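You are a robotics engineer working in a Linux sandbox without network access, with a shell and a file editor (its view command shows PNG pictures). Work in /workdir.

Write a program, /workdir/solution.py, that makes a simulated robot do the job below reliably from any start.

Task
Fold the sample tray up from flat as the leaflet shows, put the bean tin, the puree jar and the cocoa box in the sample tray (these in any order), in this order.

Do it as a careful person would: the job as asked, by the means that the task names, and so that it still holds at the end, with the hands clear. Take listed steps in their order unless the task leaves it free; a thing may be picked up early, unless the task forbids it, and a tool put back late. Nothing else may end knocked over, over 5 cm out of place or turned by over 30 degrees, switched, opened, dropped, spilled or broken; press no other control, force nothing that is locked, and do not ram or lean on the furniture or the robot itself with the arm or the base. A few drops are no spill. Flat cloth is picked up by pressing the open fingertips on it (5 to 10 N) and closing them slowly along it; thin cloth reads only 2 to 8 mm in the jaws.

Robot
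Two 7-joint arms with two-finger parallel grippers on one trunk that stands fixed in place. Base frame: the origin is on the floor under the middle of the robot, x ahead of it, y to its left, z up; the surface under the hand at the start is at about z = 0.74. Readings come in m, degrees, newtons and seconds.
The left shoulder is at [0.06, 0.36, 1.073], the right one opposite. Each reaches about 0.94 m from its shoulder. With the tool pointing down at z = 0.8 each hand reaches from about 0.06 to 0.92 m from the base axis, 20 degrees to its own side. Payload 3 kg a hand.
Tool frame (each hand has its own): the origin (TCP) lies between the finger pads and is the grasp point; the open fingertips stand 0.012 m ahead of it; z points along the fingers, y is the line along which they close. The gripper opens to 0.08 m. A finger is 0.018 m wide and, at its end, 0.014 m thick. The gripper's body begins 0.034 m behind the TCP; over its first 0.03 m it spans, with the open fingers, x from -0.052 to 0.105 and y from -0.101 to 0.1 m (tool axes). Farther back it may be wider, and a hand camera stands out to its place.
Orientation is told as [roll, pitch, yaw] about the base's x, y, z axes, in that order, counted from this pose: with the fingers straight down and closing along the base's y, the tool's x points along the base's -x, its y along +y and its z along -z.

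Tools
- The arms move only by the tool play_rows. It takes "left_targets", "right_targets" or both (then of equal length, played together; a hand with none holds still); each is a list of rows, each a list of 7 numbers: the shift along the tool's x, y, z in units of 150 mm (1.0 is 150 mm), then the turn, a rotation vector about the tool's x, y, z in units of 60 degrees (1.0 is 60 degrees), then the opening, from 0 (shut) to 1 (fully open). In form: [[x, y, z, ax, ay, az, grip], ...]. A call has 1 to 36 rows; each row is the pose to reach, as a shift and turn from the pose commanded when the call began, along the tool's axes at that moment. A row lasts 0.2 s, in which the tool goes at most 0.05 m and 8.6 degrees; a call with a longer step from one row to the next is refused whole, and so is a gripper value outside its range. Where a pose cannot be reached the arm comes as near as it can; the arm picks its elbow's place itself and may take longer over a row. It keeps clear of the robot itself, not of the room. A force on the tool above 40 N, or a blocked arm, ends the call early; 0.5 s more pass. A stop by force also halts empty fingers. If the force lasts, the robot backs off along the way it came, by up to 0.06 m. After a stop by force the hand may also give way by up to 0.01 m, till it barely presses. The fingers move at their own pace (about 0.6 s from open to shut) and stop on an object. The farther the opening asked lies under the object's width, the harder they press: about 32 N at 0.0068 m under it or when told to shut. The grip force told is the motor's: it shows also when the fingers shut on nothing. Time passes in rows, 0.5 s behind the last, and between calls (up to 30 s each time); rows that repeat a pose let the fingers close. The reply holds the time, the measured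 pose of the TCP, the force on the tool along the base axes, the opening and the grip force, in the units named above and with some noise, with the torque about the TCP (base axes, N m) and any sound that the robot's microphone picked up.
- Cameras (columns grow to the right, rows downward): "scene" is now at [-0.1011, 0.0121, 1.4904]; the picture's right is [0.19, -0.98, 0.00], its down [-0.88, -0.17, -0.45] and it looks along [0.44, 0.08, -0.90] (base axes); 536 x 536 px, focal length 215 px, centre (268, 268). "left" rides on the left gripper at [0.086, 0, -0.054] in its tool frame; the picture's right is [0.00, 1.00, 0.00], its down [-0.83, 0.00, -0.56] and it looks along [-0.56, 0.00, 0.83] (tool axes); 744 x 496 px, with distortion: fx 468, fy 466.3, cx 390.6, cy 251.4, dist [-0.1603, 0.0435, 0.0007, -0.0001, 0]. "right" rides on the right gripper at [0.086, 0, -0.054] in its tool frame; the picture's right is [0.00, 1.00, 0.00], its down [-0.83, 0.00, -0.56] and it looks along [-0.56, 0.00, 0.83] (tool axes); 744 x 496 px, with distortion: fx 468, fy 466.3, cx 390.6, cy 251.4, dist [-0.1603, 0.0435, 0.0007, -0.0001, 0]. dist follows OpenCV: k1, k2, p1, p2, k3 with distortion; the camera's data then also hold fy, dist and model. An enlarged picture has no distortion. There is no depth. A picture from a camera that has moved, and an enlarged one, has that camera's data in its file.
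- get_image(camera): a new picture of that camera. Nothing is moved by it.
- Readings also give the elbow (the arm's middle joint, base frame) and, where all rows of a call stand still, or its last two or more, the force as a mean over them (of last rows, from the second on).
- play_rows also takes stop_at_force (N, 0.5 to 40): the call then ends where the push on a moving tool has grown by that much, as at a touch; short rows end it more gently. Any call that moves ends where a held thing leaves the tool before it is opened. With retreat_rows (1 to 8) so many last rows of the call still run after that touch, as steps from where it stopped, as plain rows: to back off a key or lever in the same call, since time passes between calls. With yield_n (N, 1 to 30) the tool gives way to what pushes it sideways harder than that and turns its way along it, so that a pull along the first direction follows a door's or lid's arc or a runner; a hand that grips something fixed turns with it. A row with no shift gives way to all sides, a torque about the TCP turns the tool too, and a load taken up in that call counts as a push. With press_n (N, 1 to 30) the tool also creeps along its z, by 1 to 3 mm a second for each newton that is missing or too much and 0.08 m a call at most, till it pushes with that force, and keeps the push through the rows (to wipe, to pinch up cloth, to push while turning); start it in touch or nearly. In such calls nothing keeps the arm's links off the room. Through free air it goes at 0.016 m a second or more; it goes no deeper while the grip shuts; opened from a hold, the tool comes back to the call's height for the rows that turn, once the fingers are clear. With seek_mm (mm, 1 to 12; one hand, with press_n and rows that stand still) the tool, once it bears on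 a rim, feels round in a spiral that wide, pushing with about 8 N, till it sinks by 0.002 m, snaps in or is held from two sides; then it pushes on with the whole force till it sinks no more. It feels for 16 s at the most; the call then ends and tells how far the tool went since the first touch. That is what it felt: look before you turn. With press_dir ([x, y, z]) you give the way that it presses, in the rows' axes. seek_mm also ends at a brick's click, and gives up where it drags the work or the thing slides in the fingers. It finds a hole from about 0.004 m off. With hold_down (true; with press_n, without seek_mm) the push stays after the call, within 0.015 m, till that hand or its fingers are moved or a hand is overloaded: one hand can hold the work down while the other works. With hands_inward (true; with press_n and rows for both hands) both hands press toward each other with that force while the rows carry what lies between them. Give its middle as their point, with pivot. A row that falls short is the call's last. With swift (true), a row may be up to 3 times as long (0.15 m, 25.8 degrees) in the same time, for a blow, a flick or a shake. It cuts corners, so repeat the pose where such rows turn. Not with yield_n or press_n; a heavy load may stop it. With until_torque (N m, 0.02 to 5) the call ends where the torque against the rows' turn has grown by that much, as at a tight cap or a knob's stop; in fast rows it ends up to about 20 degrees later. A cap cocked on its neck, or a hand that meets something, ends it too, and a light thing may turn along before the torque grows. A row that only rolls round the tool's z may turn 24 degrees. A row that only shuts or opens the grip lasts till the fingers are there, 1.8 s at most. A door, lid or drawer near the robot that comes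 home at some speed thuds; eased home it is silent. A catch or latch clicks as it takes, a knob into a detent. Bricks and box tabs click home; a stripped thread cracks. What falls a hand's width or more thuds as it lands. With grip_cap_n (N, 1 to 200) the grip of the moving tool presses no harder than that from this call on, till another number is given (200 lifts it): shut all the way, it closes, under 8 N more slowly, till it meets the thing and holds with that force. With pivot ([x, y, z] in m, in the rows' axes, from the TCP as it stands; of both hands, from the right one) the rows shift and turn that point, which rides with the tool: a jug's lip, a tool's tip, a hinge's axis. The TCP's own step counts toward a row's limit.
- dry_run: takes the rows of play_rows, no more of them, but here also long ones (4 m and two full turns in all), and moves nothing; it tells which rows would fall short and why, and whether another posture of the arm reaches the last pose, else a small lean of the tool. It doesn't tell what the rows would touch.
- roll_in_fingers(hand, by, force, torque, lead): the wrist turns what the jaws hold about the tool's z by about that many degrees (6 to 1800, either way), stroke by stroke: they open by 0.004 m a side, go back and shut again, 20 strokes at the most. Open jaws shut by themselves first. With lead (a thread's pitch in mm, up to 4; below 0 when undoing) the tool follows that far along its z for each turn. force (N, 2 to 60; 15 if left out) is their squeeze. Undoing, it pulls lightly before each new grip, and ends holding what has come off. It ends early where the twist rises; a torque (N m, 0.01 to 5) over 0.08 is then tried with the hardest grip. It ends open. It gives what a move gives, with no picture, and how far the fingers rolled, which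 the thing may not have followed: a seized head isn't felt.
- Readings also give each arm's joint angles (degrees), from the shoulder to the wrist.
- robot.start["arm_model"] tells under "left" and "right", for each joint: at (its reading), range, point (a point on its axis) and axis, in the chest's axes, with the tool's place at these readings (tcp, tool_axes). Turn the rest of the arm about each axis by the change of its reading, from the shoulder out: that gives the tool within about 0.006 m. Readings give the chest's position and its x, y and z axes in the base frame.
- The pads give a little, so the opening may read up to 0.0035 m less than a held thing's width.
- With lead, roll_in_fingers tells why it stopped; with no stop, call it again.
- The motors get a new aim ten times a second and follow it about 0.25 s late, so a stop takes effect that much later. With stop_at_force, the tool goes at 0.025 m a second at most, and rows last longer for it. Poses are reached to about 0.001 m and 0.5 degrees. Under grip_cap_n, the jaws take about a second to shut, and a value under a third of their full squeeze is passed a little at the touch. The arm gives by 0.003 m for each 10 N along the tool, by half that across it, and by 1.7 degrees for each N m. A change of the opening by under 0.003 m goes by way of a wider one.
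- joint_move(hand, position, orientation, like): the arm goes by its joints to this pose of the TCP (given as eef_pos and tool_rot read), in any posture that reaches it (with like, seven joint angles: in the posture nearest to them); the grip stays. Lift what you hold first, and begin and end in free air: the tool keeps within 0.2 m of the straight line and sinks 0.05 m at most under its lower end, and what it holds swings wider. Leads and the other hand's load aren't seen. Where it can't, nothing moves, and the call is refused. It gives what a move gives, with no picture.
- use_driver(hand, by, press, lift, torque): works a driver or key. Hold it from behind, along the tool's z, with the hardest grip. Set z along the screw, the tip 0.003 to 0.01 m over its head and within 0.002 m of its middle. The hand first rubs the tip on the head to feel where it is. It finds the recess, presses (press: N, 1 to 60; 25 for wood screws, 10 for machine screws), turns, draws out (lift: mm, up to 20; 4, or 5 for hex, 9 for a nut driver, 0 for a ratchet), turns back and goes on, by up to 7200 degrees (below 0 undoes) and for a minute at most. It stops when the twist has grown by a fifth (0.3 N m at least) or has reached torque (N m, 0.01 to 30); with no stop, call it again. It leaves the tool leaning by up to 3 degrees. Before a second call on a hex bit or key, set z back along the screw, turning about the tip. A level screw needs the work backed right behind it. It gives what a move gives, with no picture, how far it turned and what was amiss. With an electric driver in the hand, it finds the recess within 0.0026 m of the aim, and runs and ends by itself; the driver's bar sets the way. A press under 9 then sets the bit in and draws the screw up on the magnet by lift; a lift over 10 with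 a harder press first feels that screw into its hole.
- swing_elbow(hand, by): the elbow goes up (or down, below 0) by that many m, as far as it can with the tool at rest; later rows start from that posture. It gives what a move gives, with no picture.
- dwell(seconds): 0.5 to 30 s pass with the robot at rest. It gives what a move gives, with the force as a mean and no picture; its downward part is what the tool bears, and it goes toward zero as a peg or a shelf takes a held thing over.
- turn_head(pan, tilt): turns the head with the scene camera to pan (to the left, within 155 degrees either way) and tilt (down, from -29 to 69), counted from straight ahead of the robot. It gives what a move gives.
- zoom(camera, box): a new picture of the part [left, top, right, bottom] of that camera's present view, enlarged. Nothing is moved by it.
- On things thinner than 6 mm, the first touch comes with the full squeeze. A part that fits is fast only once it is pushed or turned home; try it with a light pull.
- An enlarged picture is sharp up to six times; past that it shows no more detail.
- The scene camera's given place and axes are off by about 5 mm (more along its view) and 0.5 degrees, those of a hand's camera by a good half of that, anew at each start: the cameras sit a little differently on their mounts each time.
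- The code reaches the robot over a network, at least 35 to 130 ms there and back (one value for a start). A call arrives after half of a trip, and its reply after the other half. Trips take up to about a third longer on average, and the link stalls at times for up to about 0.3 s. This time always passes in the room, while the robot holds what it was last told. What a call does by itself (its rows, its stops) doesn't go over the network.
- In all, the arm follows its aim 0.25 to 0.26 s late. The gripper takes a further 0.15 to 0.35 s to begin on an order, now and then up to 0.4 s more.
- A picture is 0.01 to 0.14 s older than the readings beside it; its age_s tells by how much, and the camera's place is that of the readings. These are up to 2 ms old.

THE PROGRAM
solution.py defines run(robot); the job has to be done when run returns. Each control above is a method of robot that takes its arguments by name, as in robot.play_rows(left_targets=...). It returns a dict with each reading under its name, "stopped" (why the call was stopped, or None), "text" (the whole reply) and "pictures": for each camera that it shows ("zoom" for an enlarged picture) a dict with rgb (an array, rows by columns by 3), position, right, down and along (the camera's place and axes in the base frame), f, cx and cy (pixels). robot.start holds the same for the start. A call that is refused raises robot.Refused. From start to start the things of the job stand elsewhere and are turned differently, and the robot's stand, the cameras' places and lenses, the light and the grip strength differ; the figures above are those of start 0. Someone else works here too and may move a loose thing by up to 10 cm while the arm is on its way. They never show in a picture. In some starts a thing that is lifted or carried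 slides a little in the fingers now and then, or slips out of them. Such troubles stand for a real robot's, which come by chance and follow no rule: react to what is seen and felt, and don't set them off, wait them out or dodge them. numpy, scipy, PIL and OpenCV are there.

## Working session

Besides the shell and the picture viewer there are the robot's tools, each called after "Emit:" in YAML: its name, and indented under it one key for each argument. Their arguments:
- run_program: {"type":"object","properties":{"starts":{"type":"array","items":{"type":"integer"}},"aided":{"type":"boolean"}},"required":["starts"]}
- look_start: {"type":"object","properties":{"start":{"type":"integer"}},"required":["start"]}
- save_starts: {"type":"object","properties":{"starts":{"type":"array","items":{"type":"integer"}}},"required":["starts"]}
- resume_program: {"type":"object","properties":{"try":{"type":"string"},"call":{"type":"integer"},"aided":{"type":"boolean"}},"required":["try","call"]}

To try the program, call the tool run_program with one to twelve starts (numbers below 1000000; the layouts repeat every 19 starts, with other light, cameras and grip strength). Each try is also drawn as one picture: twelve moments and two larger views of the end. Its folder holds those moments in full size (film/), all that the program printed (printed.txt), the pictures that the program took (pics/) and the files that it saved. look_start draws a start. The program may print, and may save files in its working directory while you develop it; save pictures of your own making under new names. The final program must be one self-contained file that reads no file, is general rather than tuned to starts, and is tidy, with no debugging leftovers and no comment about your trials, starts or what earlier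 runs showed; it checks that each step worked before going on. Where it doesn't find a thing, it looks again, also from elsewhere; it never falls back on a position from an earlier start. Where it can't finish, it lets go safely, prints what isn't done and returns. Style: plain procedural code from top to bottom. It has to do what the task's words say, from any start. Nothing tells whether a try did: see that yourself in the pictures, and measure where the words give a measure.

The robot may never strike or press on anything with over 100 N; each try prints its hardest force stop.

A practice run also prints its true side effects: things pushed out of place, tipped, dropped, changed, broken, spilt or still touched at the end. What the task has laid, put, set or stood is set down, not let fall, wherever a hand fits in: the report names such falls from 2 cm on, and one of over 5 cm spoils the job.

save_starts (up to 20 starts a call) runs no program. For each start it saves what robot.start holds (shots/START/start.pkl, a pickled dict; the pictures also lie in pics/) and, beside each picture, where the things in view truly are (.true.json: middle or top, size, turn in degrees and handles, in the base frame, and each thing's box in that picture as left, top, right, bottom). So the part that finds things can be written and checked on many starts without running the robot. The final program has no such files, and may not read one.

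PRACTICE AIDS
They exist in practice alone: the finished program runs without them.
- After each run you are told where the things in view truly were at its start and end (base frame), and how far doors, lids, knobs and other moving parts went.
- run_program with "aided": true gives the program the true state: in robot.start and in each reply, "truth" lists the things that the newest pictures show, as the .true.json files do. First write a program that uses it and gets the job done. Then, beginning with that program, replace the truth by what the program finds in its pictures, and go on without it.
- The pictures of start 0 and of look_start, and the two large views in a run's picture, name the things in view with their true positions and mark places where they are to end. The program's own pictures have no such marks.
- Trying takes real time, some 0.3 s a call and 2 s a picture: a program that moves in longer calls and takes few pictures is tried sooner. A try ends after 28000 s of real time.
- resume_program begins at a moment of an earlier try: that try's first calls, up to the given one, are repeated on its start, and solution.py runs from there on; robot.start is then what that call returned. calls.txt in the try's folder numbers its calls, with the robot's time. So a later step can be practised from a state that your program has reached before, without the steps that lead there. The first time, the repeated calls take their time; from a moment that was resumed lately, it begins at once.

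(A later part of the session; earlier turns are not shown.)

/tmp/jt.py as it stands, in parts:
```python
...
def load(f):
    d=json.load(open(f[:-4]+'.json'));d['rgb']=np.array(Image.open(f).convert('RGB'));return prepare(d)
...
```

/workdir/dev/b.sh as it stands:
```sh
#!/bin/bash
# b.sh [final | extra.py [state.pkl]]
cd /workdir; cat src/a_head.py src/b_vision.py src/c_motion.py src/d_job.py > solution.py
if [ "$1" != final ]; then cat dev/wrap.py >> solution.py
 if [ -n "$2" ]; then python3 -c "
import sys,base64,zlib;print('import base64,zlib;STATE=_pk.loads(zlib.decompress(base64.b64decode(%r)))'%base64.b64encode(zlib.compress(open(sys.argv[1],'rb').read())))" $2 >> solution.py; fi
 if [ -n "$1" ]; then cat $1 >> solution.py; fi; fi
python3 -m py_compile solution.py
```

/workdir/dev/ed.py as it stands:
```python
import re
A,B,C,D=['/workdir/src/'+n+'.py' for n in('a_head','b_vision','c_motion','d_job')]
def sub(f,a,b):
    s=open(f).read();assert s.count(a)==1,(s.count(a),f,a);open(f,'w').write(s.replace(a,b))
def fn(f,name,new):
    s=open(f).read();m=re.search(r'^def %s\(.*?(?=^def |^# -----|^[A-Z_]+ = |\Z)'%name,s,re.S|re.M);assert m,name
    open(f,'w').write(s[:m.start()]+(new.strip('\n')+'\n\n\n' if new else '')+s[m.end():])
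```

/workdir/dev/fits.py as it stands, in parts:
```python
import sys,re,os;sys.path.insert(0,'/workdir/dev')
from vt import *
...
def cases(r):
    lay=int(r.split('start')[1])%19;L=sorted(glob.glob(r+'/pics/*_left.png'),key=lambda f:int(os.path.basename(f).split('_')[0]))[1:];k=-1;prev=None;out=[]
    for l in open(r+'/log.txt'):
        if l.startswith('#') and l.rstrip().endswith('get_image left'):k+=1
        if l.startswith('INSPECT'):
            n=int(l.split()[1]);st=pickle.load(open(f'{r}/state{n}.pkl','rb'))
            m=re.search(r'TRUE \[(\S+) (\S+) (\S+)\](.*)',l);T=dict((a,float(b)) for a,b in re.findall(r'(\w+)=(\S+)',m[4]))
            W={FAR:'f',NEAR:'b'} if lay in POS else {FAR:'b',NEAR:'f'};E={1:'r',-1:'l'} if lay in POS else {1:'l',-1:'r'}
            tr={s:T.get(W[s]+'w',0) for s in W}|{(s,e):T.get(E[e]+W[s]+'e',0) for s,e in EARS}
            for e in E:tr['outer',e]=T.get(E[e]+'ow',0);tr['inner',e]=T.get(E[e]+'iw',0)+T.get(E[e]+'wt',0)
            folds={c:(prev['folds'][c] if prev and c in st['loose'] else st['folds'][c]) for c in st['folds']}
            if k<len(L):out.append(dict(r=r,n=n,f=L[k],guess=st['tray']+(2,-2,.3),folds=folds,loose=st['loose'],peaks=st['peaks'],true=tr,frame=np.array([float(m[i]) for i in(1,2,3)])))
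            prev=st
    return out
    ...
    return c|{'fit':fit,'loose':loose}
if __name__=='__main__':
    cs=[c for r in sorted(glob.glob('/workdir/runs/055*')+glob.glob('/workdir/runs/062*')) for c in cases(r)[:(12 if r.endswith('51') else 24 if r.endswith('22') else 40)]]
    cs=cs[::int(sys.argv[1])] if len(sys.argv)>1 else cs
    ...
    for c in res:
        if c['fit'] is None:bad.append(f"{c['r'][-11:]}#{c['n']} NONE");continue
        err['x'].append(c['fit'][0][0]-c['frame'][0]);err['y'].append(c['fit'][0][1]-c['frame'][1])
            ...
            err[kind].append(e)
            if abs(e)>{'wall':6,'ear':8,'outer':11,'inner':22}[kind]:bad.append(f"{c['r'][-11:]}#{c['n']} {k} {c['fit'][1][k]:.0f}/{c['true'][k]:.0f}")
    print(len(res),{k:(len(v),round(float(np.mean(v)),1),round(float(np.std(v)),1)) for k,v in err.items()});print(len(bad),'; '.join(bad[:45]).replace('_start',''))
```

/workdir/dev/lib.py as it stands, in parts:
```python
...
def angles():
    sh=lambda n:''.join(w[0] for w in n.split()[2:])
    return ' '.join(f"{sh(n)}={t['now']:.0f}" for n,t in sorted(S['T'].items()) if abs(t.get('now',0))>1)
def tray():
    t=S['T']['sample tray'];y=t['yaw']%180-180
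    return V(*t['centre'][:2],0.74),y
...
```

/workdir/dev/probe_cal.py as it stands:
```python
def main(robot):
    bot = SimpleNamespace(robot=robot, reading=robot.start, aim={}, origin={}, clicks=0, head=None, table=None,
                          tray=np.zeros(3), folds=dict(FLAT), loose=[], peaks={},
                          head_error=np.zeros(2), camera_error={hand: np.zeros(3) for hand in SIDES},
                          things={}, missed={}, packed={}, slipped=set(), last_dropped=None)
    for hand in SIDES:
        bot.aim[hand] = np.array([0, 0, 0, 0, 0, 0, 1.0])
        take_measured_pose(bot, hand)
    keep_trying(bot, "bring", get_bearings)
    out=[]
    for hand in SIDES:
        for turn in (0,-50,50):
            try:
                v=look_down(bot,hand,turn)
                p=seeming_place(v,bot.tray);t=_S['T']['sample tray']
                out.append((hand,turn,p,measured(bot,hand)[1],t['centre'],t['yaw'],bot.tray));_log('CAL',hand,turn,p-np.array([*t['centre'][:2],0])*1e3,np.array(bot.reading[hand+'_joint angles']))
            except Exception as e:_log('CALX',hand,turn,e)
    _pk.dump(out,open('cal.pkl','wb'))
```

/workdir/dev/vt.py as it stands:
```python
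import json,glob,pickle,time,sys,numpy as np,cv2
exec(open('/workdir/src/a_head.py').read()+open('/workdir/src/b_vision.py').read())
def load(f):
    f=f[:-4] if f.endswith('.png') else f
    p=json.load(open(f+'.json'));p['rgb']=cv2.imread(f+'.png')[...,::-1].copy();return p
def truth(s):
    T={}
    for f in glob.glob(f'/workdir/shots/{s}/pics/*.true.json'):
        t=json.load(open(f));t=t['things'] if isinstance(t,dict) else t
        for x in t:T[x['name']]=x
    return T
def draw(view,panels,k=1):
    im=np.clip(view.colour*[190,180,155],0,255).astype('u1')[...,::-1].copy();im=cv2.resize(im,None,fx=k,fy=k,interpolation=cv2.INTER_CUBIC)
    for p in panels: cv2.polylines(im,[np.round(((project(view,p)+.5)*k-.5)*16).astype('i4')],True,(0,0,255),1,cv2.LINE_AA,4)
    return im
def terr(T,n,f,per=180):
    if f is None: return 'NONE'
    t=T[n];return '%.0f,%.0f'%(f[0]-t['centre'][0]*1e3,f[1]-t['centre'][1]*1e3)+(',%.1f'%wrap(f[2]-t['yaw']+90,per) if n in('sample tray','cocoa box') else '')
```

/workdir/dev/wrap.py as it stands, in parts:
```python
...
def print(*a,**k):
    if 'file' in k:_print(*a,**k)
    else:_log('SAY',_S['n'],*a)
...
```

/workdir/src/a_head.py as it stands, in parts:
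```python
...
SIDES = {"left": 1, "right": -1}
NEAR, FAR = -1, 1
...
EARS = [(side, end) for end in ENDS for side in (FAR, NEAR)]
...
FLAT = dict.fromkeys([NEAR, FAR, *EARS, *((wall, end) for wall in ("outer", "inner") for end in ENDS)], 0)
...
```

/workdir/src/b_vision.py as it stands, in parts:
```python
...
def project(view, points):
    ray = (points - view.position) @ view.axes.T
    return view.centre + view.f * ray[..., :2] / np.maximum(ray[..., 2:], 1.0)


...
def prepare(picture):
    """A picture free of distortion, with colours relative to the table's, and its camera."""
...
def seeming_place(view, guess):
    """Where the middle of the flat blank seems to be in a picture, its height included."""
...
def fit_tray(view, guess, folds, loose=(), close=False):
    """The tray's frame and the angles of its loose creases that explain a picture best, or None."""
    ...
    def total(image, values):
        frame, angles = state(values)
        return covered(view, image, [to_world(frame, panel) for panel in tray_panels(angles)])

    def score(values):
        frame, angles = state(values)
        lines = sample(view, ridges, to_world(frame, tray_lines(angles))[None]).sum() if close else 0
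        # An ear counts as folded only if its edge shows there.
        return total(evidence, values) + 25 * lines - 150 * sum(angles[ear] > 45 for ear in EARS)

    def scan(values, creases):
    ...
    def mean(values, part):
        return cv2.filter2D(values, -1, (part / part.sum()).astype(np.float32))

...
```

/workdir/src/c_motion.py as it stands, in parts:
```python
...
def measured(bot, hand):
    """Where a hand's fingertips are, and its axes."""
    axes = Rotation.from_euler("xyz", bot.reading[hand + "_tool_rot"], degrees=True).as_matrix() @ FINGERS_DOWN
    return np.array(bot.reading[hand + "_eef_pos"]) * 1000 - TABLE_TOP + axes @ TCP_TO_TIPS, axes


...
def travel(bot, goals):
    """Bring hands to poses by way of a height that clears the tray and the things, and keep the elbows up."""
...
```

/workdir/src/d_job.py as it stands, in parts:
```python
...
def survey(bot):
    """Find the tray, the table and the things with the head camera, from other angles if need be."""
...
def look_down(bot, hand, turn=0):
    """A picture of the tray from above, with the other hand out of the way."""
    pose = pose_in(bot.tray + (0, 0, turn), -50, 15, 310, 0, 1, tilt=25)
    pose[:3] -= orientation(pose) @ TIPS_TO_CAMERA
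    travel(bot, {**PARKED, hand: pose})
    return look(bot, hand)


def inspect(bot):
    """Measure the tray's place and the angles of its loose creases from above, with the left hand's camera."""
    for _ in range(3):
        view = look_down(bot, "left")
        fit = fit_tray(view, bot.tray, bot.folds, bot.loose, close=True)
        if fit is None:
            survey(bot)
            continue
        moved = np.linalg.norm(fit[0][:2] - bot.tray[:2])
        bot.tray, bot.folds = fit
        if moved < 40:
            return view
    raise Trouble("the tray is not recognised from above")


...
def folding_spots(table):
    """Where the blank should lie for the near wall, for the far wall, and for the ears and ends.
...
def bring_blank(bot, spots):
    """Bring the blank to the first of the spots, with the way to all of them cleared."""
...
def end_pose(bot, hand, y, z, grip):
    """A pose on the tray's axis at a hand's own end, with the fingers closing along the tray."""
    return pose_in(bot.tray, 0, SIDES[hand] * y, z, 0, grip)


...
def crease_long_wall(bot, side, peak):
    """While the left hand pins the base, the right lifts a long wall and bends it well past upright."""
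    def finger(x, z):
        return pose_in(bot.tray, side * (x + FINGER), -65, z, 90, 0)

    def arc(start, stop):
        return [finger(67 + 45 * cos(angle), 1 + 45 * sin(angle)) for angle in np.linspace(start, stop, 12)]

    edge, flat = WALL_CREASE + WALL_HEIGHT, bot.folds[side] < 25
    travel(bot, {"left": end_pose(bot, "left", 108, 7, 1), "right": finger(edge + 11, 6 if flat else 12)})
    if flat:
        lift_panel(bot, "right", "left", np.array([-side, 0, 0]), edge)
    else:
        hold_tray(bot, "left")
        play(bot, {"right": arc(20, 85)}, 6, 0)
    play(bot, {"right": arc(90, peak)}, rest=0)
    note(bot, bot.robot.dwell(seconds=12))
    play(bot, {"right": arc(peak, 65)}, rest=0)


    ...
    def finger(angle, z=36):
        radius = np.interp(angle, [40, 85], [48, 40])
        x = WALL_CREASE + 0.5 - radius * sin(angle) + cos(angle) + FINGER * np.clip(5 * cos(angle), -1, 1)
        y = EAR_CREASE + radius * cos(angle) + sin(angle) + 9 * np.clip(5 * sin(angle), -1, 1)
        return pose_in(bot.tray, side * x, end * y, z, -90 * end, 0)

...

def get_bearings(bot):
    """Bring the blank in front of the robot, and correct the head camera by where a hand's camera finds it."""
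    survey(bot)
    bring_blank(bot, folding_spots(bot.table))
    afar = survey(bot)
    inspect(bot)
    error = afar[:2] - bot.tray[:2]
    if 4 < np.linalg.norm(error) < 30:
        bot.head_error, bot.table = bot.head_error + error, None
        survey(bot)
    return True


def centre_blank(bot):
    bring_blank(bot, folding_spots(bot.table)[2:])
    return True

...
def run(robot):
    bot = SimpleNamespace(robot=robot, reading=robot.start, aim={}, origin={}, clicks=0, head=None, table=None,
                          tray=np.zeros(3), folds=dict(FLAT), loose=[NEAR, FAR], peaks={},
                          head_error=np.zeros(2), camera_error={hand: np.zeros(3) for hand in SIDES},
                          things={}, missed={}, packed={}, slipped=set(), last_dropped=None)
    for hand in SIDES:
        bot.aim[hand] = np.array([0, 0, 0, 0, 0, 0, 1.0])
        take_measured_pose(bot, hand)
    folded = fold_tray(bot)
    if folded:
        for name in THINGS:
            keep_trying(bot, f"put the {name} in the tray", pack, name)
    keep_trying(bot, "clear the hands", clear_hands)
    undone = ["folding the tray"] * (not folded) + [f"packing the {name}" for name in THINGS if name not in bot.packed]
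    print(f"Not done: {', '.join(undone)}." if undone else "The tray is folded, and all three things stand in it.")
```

```bash
cd /workdir; cat > /tmp/e2.py <<'E'
exec(open('/workdir/dev/ed.py').read())
sub(D,'''def inspect(bot):
''','''def calibrate(bot):
    """Find how far the hands' cameras sit off their given places. True if all views of the flat blank agree on it."""
    rows, places = [], []
    for hand, turn in product(SIDES, (-50, 0, 50)):
        places.append(seeming_place(look_down(bot, hand, turn), bot.tray))
        axes = measured(bot, hand)[1]
        rows.append(np.hstack([np.eye(3)[:, :2]] + [axes * (other == hand) for other in SIDES]))
    # The unknowns are the blank's x and y, and each camera's error along its hand's axes.
    rows, places = np.vstack(rows), np.hstack(places)
    values = np.linalg.lstsq(rows, places, rcond=None)[0]
    if abs(rows @ values - places).max() > 2.5:
        return False
    for hand, error in zip(SIDES, values[2:].reshape(2, 3)):
        bot.camera_error[hand] += error
    bot.tray = np.array([*values[:2], bot.tray[2]])
    return True


def inspect(bot):
''')
fn(D,'get_bearings','''
def get_bearings(bot):
    """Bring the blank in front of the robot, and correct all three cameras by it."""
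    survey(bot)
    for _ in range(3):
        bring_blank(bot, folding_spots(bot.table))
        afar = survey(bot)
        inspect(bot)
        if calibrate(bot):
            break
    error = afar[:2] - bot.tray[:2]
    if 4 < np.linalg.norm(error) < 30:
        bot.head_error, bot.table = bot.head_error + error, None
        survey(bot)
    return True
''')
sub(D,'''    travel(bot, {"left": end_pose(bot, "left", 108, 7, 1), "right": finger(edge + 11, 6 if flat else 12)})
''','''    travel(bot, {"left": end_pose(bot, "left", 108, 7, 1), "right": finger(edge + 11, 6 if flat else 12)})
    if side not in bot.loose:
        bot.loose.append(side)
''')
sub(D,'loose=[NEAR, FAR], peaks','loose=[], peaks')
E
python3 /tmp/e2.py; cat > dev/fits2.py <<'E'
import sys,re,os;sys.path.insert(0,'/workdir/dev')
from fits import *
def calib(r):
    L=sorted(glob.glob(r+'/pics/*_left.png'),key=lambda f:int(os.path.basename(f).split('_')[0]))[1:]
    for f in L:
        if abs(json.load(open(f[:-4]+'.json'))['position'][2]-1.05)<0.004:
            v=prepare(load(f));return seeming_place(v,(v.position[0]+50,v.position[1]-15,0))[2]
def extra():
    out=[];T=dict(FLAT)
    def add(r,ns,loose,true,folds):
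        for n in ns:
            f=f'/workdir/runs/{r}/pics/{n}_left.png';p=json.load(open(f[:-4]+'.json'))['position']
            out.append(dict(r='/workdir/runs/'+r,n=n,f=f,guess=np.array([p[0]*1e3+50,p[1]*1e3-15,0]),folds={**FLAT,**folds},loose=loose,peaks=loose,true={**FLAT,**true},frame=None))
    add('065_start1007',(153,163,181,196,208,222,231),[NEAR,FAR],{NEAR:87},{NEAR:86})
    L=[NEAR,FAR,(FAR,-1),(NEAR,-1)]
    add('065_start1008',(332,341,364,375,391,400,416,548),L,dict(zip(L,(88,88,92,87))),{NEAR:88,FAR:88})
    return out
def one2(c):
    v=prepare(load(c['f']));v.position[2]-=c['dz'];loose=[x for x in c['loose'] if x not in EARS or x in c['peaks']]
    return c|{'fit':fit_tray(v,c['guess'],c['folds'],loose,close=True),'loose':loose}
if __name__=='__main__':
    if not os.path.exists('/tmp/cs.pkl'):
        cs=[c for r in sorted(glob.glob('/workdir/runs/055*')+glob.glob('/workdir/runs/062*')) for c in cases(r)[:(12 if r.endswith('51') else 24 if r.endswith('22') else 40)]]+extra()
        dz={r:calib(r) for r in {c['r'] for c in cs}};pickle.dump([c|{'dz':dz[c['r']]} for c in cs],open('/tmp/cs.pkl','wb'))
    cs=pickle.load(open('/tmp/cs.pkl','rb'));cs=cs[::int(sys.argv[1])] if len(sys.argv)>1 else cs
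    res=Pool(2).map(one2,cs,8);err={'wall':[],'ear':[],'outer':[],'inner':[]};bad=[];pickle.dump(res,open('/tmp/res.pkl','wb'))
    for c in res:
        if c['fit'] is None:bad.append(f"{c['r'][-11:]}#{c['n']} NONE");continue
        for k in c['loose']:
            kind='wall' if k in(NEAR,FAR) else 'ear' if k in EARS else k[0];e=c['fit'][1][k]-c['true'][k]
            if kind=='inner' and c['true'][k]>170:continue
            err[kind].append(e)
            if abs(e)>{'wall':6,'ear':7,'outer':11,'inner':22}[kind]:bad.append(f"{c['r'][-11:]}#{c['n']} {k} {c['fit'][1][k]:.0f}/{c['true'][k]:.0f}")
    print(len(res),{k:(len(v),round(float(np.mean(v)),1),round(float(np.std(v)),1)) for k,v in err.items()});print(len(bad),'; '.join(bad[:45]).replace('_start',''))
E
time python3 dev/fits2.py
```

```text
517 {'wall': (1034, 0.1, 0.8), 'ear': (416, 0.6, 0.9), 'outer': (67, 0.1, 3.2), 'inner': (29, -2.2, 3.6)}
3 05548#366 ('outer', -1) 0/22; 06267#155 -1 22/15; 06267#229 -1 22/15
real	1m55.398s
user	3m42.852s
sys	0m2.688s
```

```bash
cd /workdir; cat > /tmp/t5.py <<'E'
import sys;sys.path.insert(0,'/workdir/dev')
from fits2 import *
cs=pickle.load(open('/tmp/cs.pkl','rb'))
sel=[c for c in cs if c['true'][FAR]<5 and c['true'][NEAR]>60][::2]+[c for c in cs if any(k in EARS and k in c['peaks'] for k in c['loose'])][::5]
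for off in(-2.5,2.5):
    res=Pool(2).map(one2,[c|{'dz':c['dz']+off} for c in sel],4)
    print(off,len(res),[f"{c['r'][-9:]}#{c['n']} {k} {c['fit'][1][k]:.0f}/{c['true'][k]:.0f}" for c in res for k in c['loose'] if (k in(NEAR,FAR) or k in EARS) and abs(c['fit'][1][k]-c['true'][k])>6.5])
E
python3 /tmp/t5.py; dev/b.sh; cat runs/065_start1001/printed.txt >/dev/null
```

```text
-2.5 74 []
2.5 74 ['start1007#181 1 62/0']
```

```bash
cd /workdir; python3 - <<'E'
exec(open('/workdir/dev/ed.py').read())
sub(B,'''        # An ear counts as folded only if its edge shows there.
        return total(evidence, values) + 25 * lines - 150 * sum(angles[ear] > 45 for ear in EARS)
''','''        # A long wall or an ear counts as folded only if its edge shows there.
        doubt = 600 * sum(angles[side] > 45 for side in (NEAR, FAR)) + 150 * sum(angles[ear] > 45 for ear in EARS)
        return total(evidence, values) + 25 * lines - doubt
''')
E
sed -i 's/for off in(-2.5,2.5)/for off in(-4,4)/' /tmp/t5.py; python3 /tmp/t5.py; python3 dev/fits2.py; dev/b.sh
```

```text
-4 74 ['5_start48#174 1 8/0', '5_start51#188 1 8/0']
4 74 []
517 {'wall': (1034, 0.1, 0.8), 'ear': (416, 0.6, 0.9), 'outer': (67, 0.1, 3.2), 'inner': (29, -2.2, 3.6)}
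3 05548#366 ('outer', -1) 0/22; 06267#155 -1 22/15; 06267#229 -1 22/15
```

```bash
cd /workdir; dev/b.sh; grep -c "def calibrate\|doubt = \|dev wrapper" solution.py; ls runs | tail -2; cp -r src src_v6
```

```text
3
066_start49
066_start70
```

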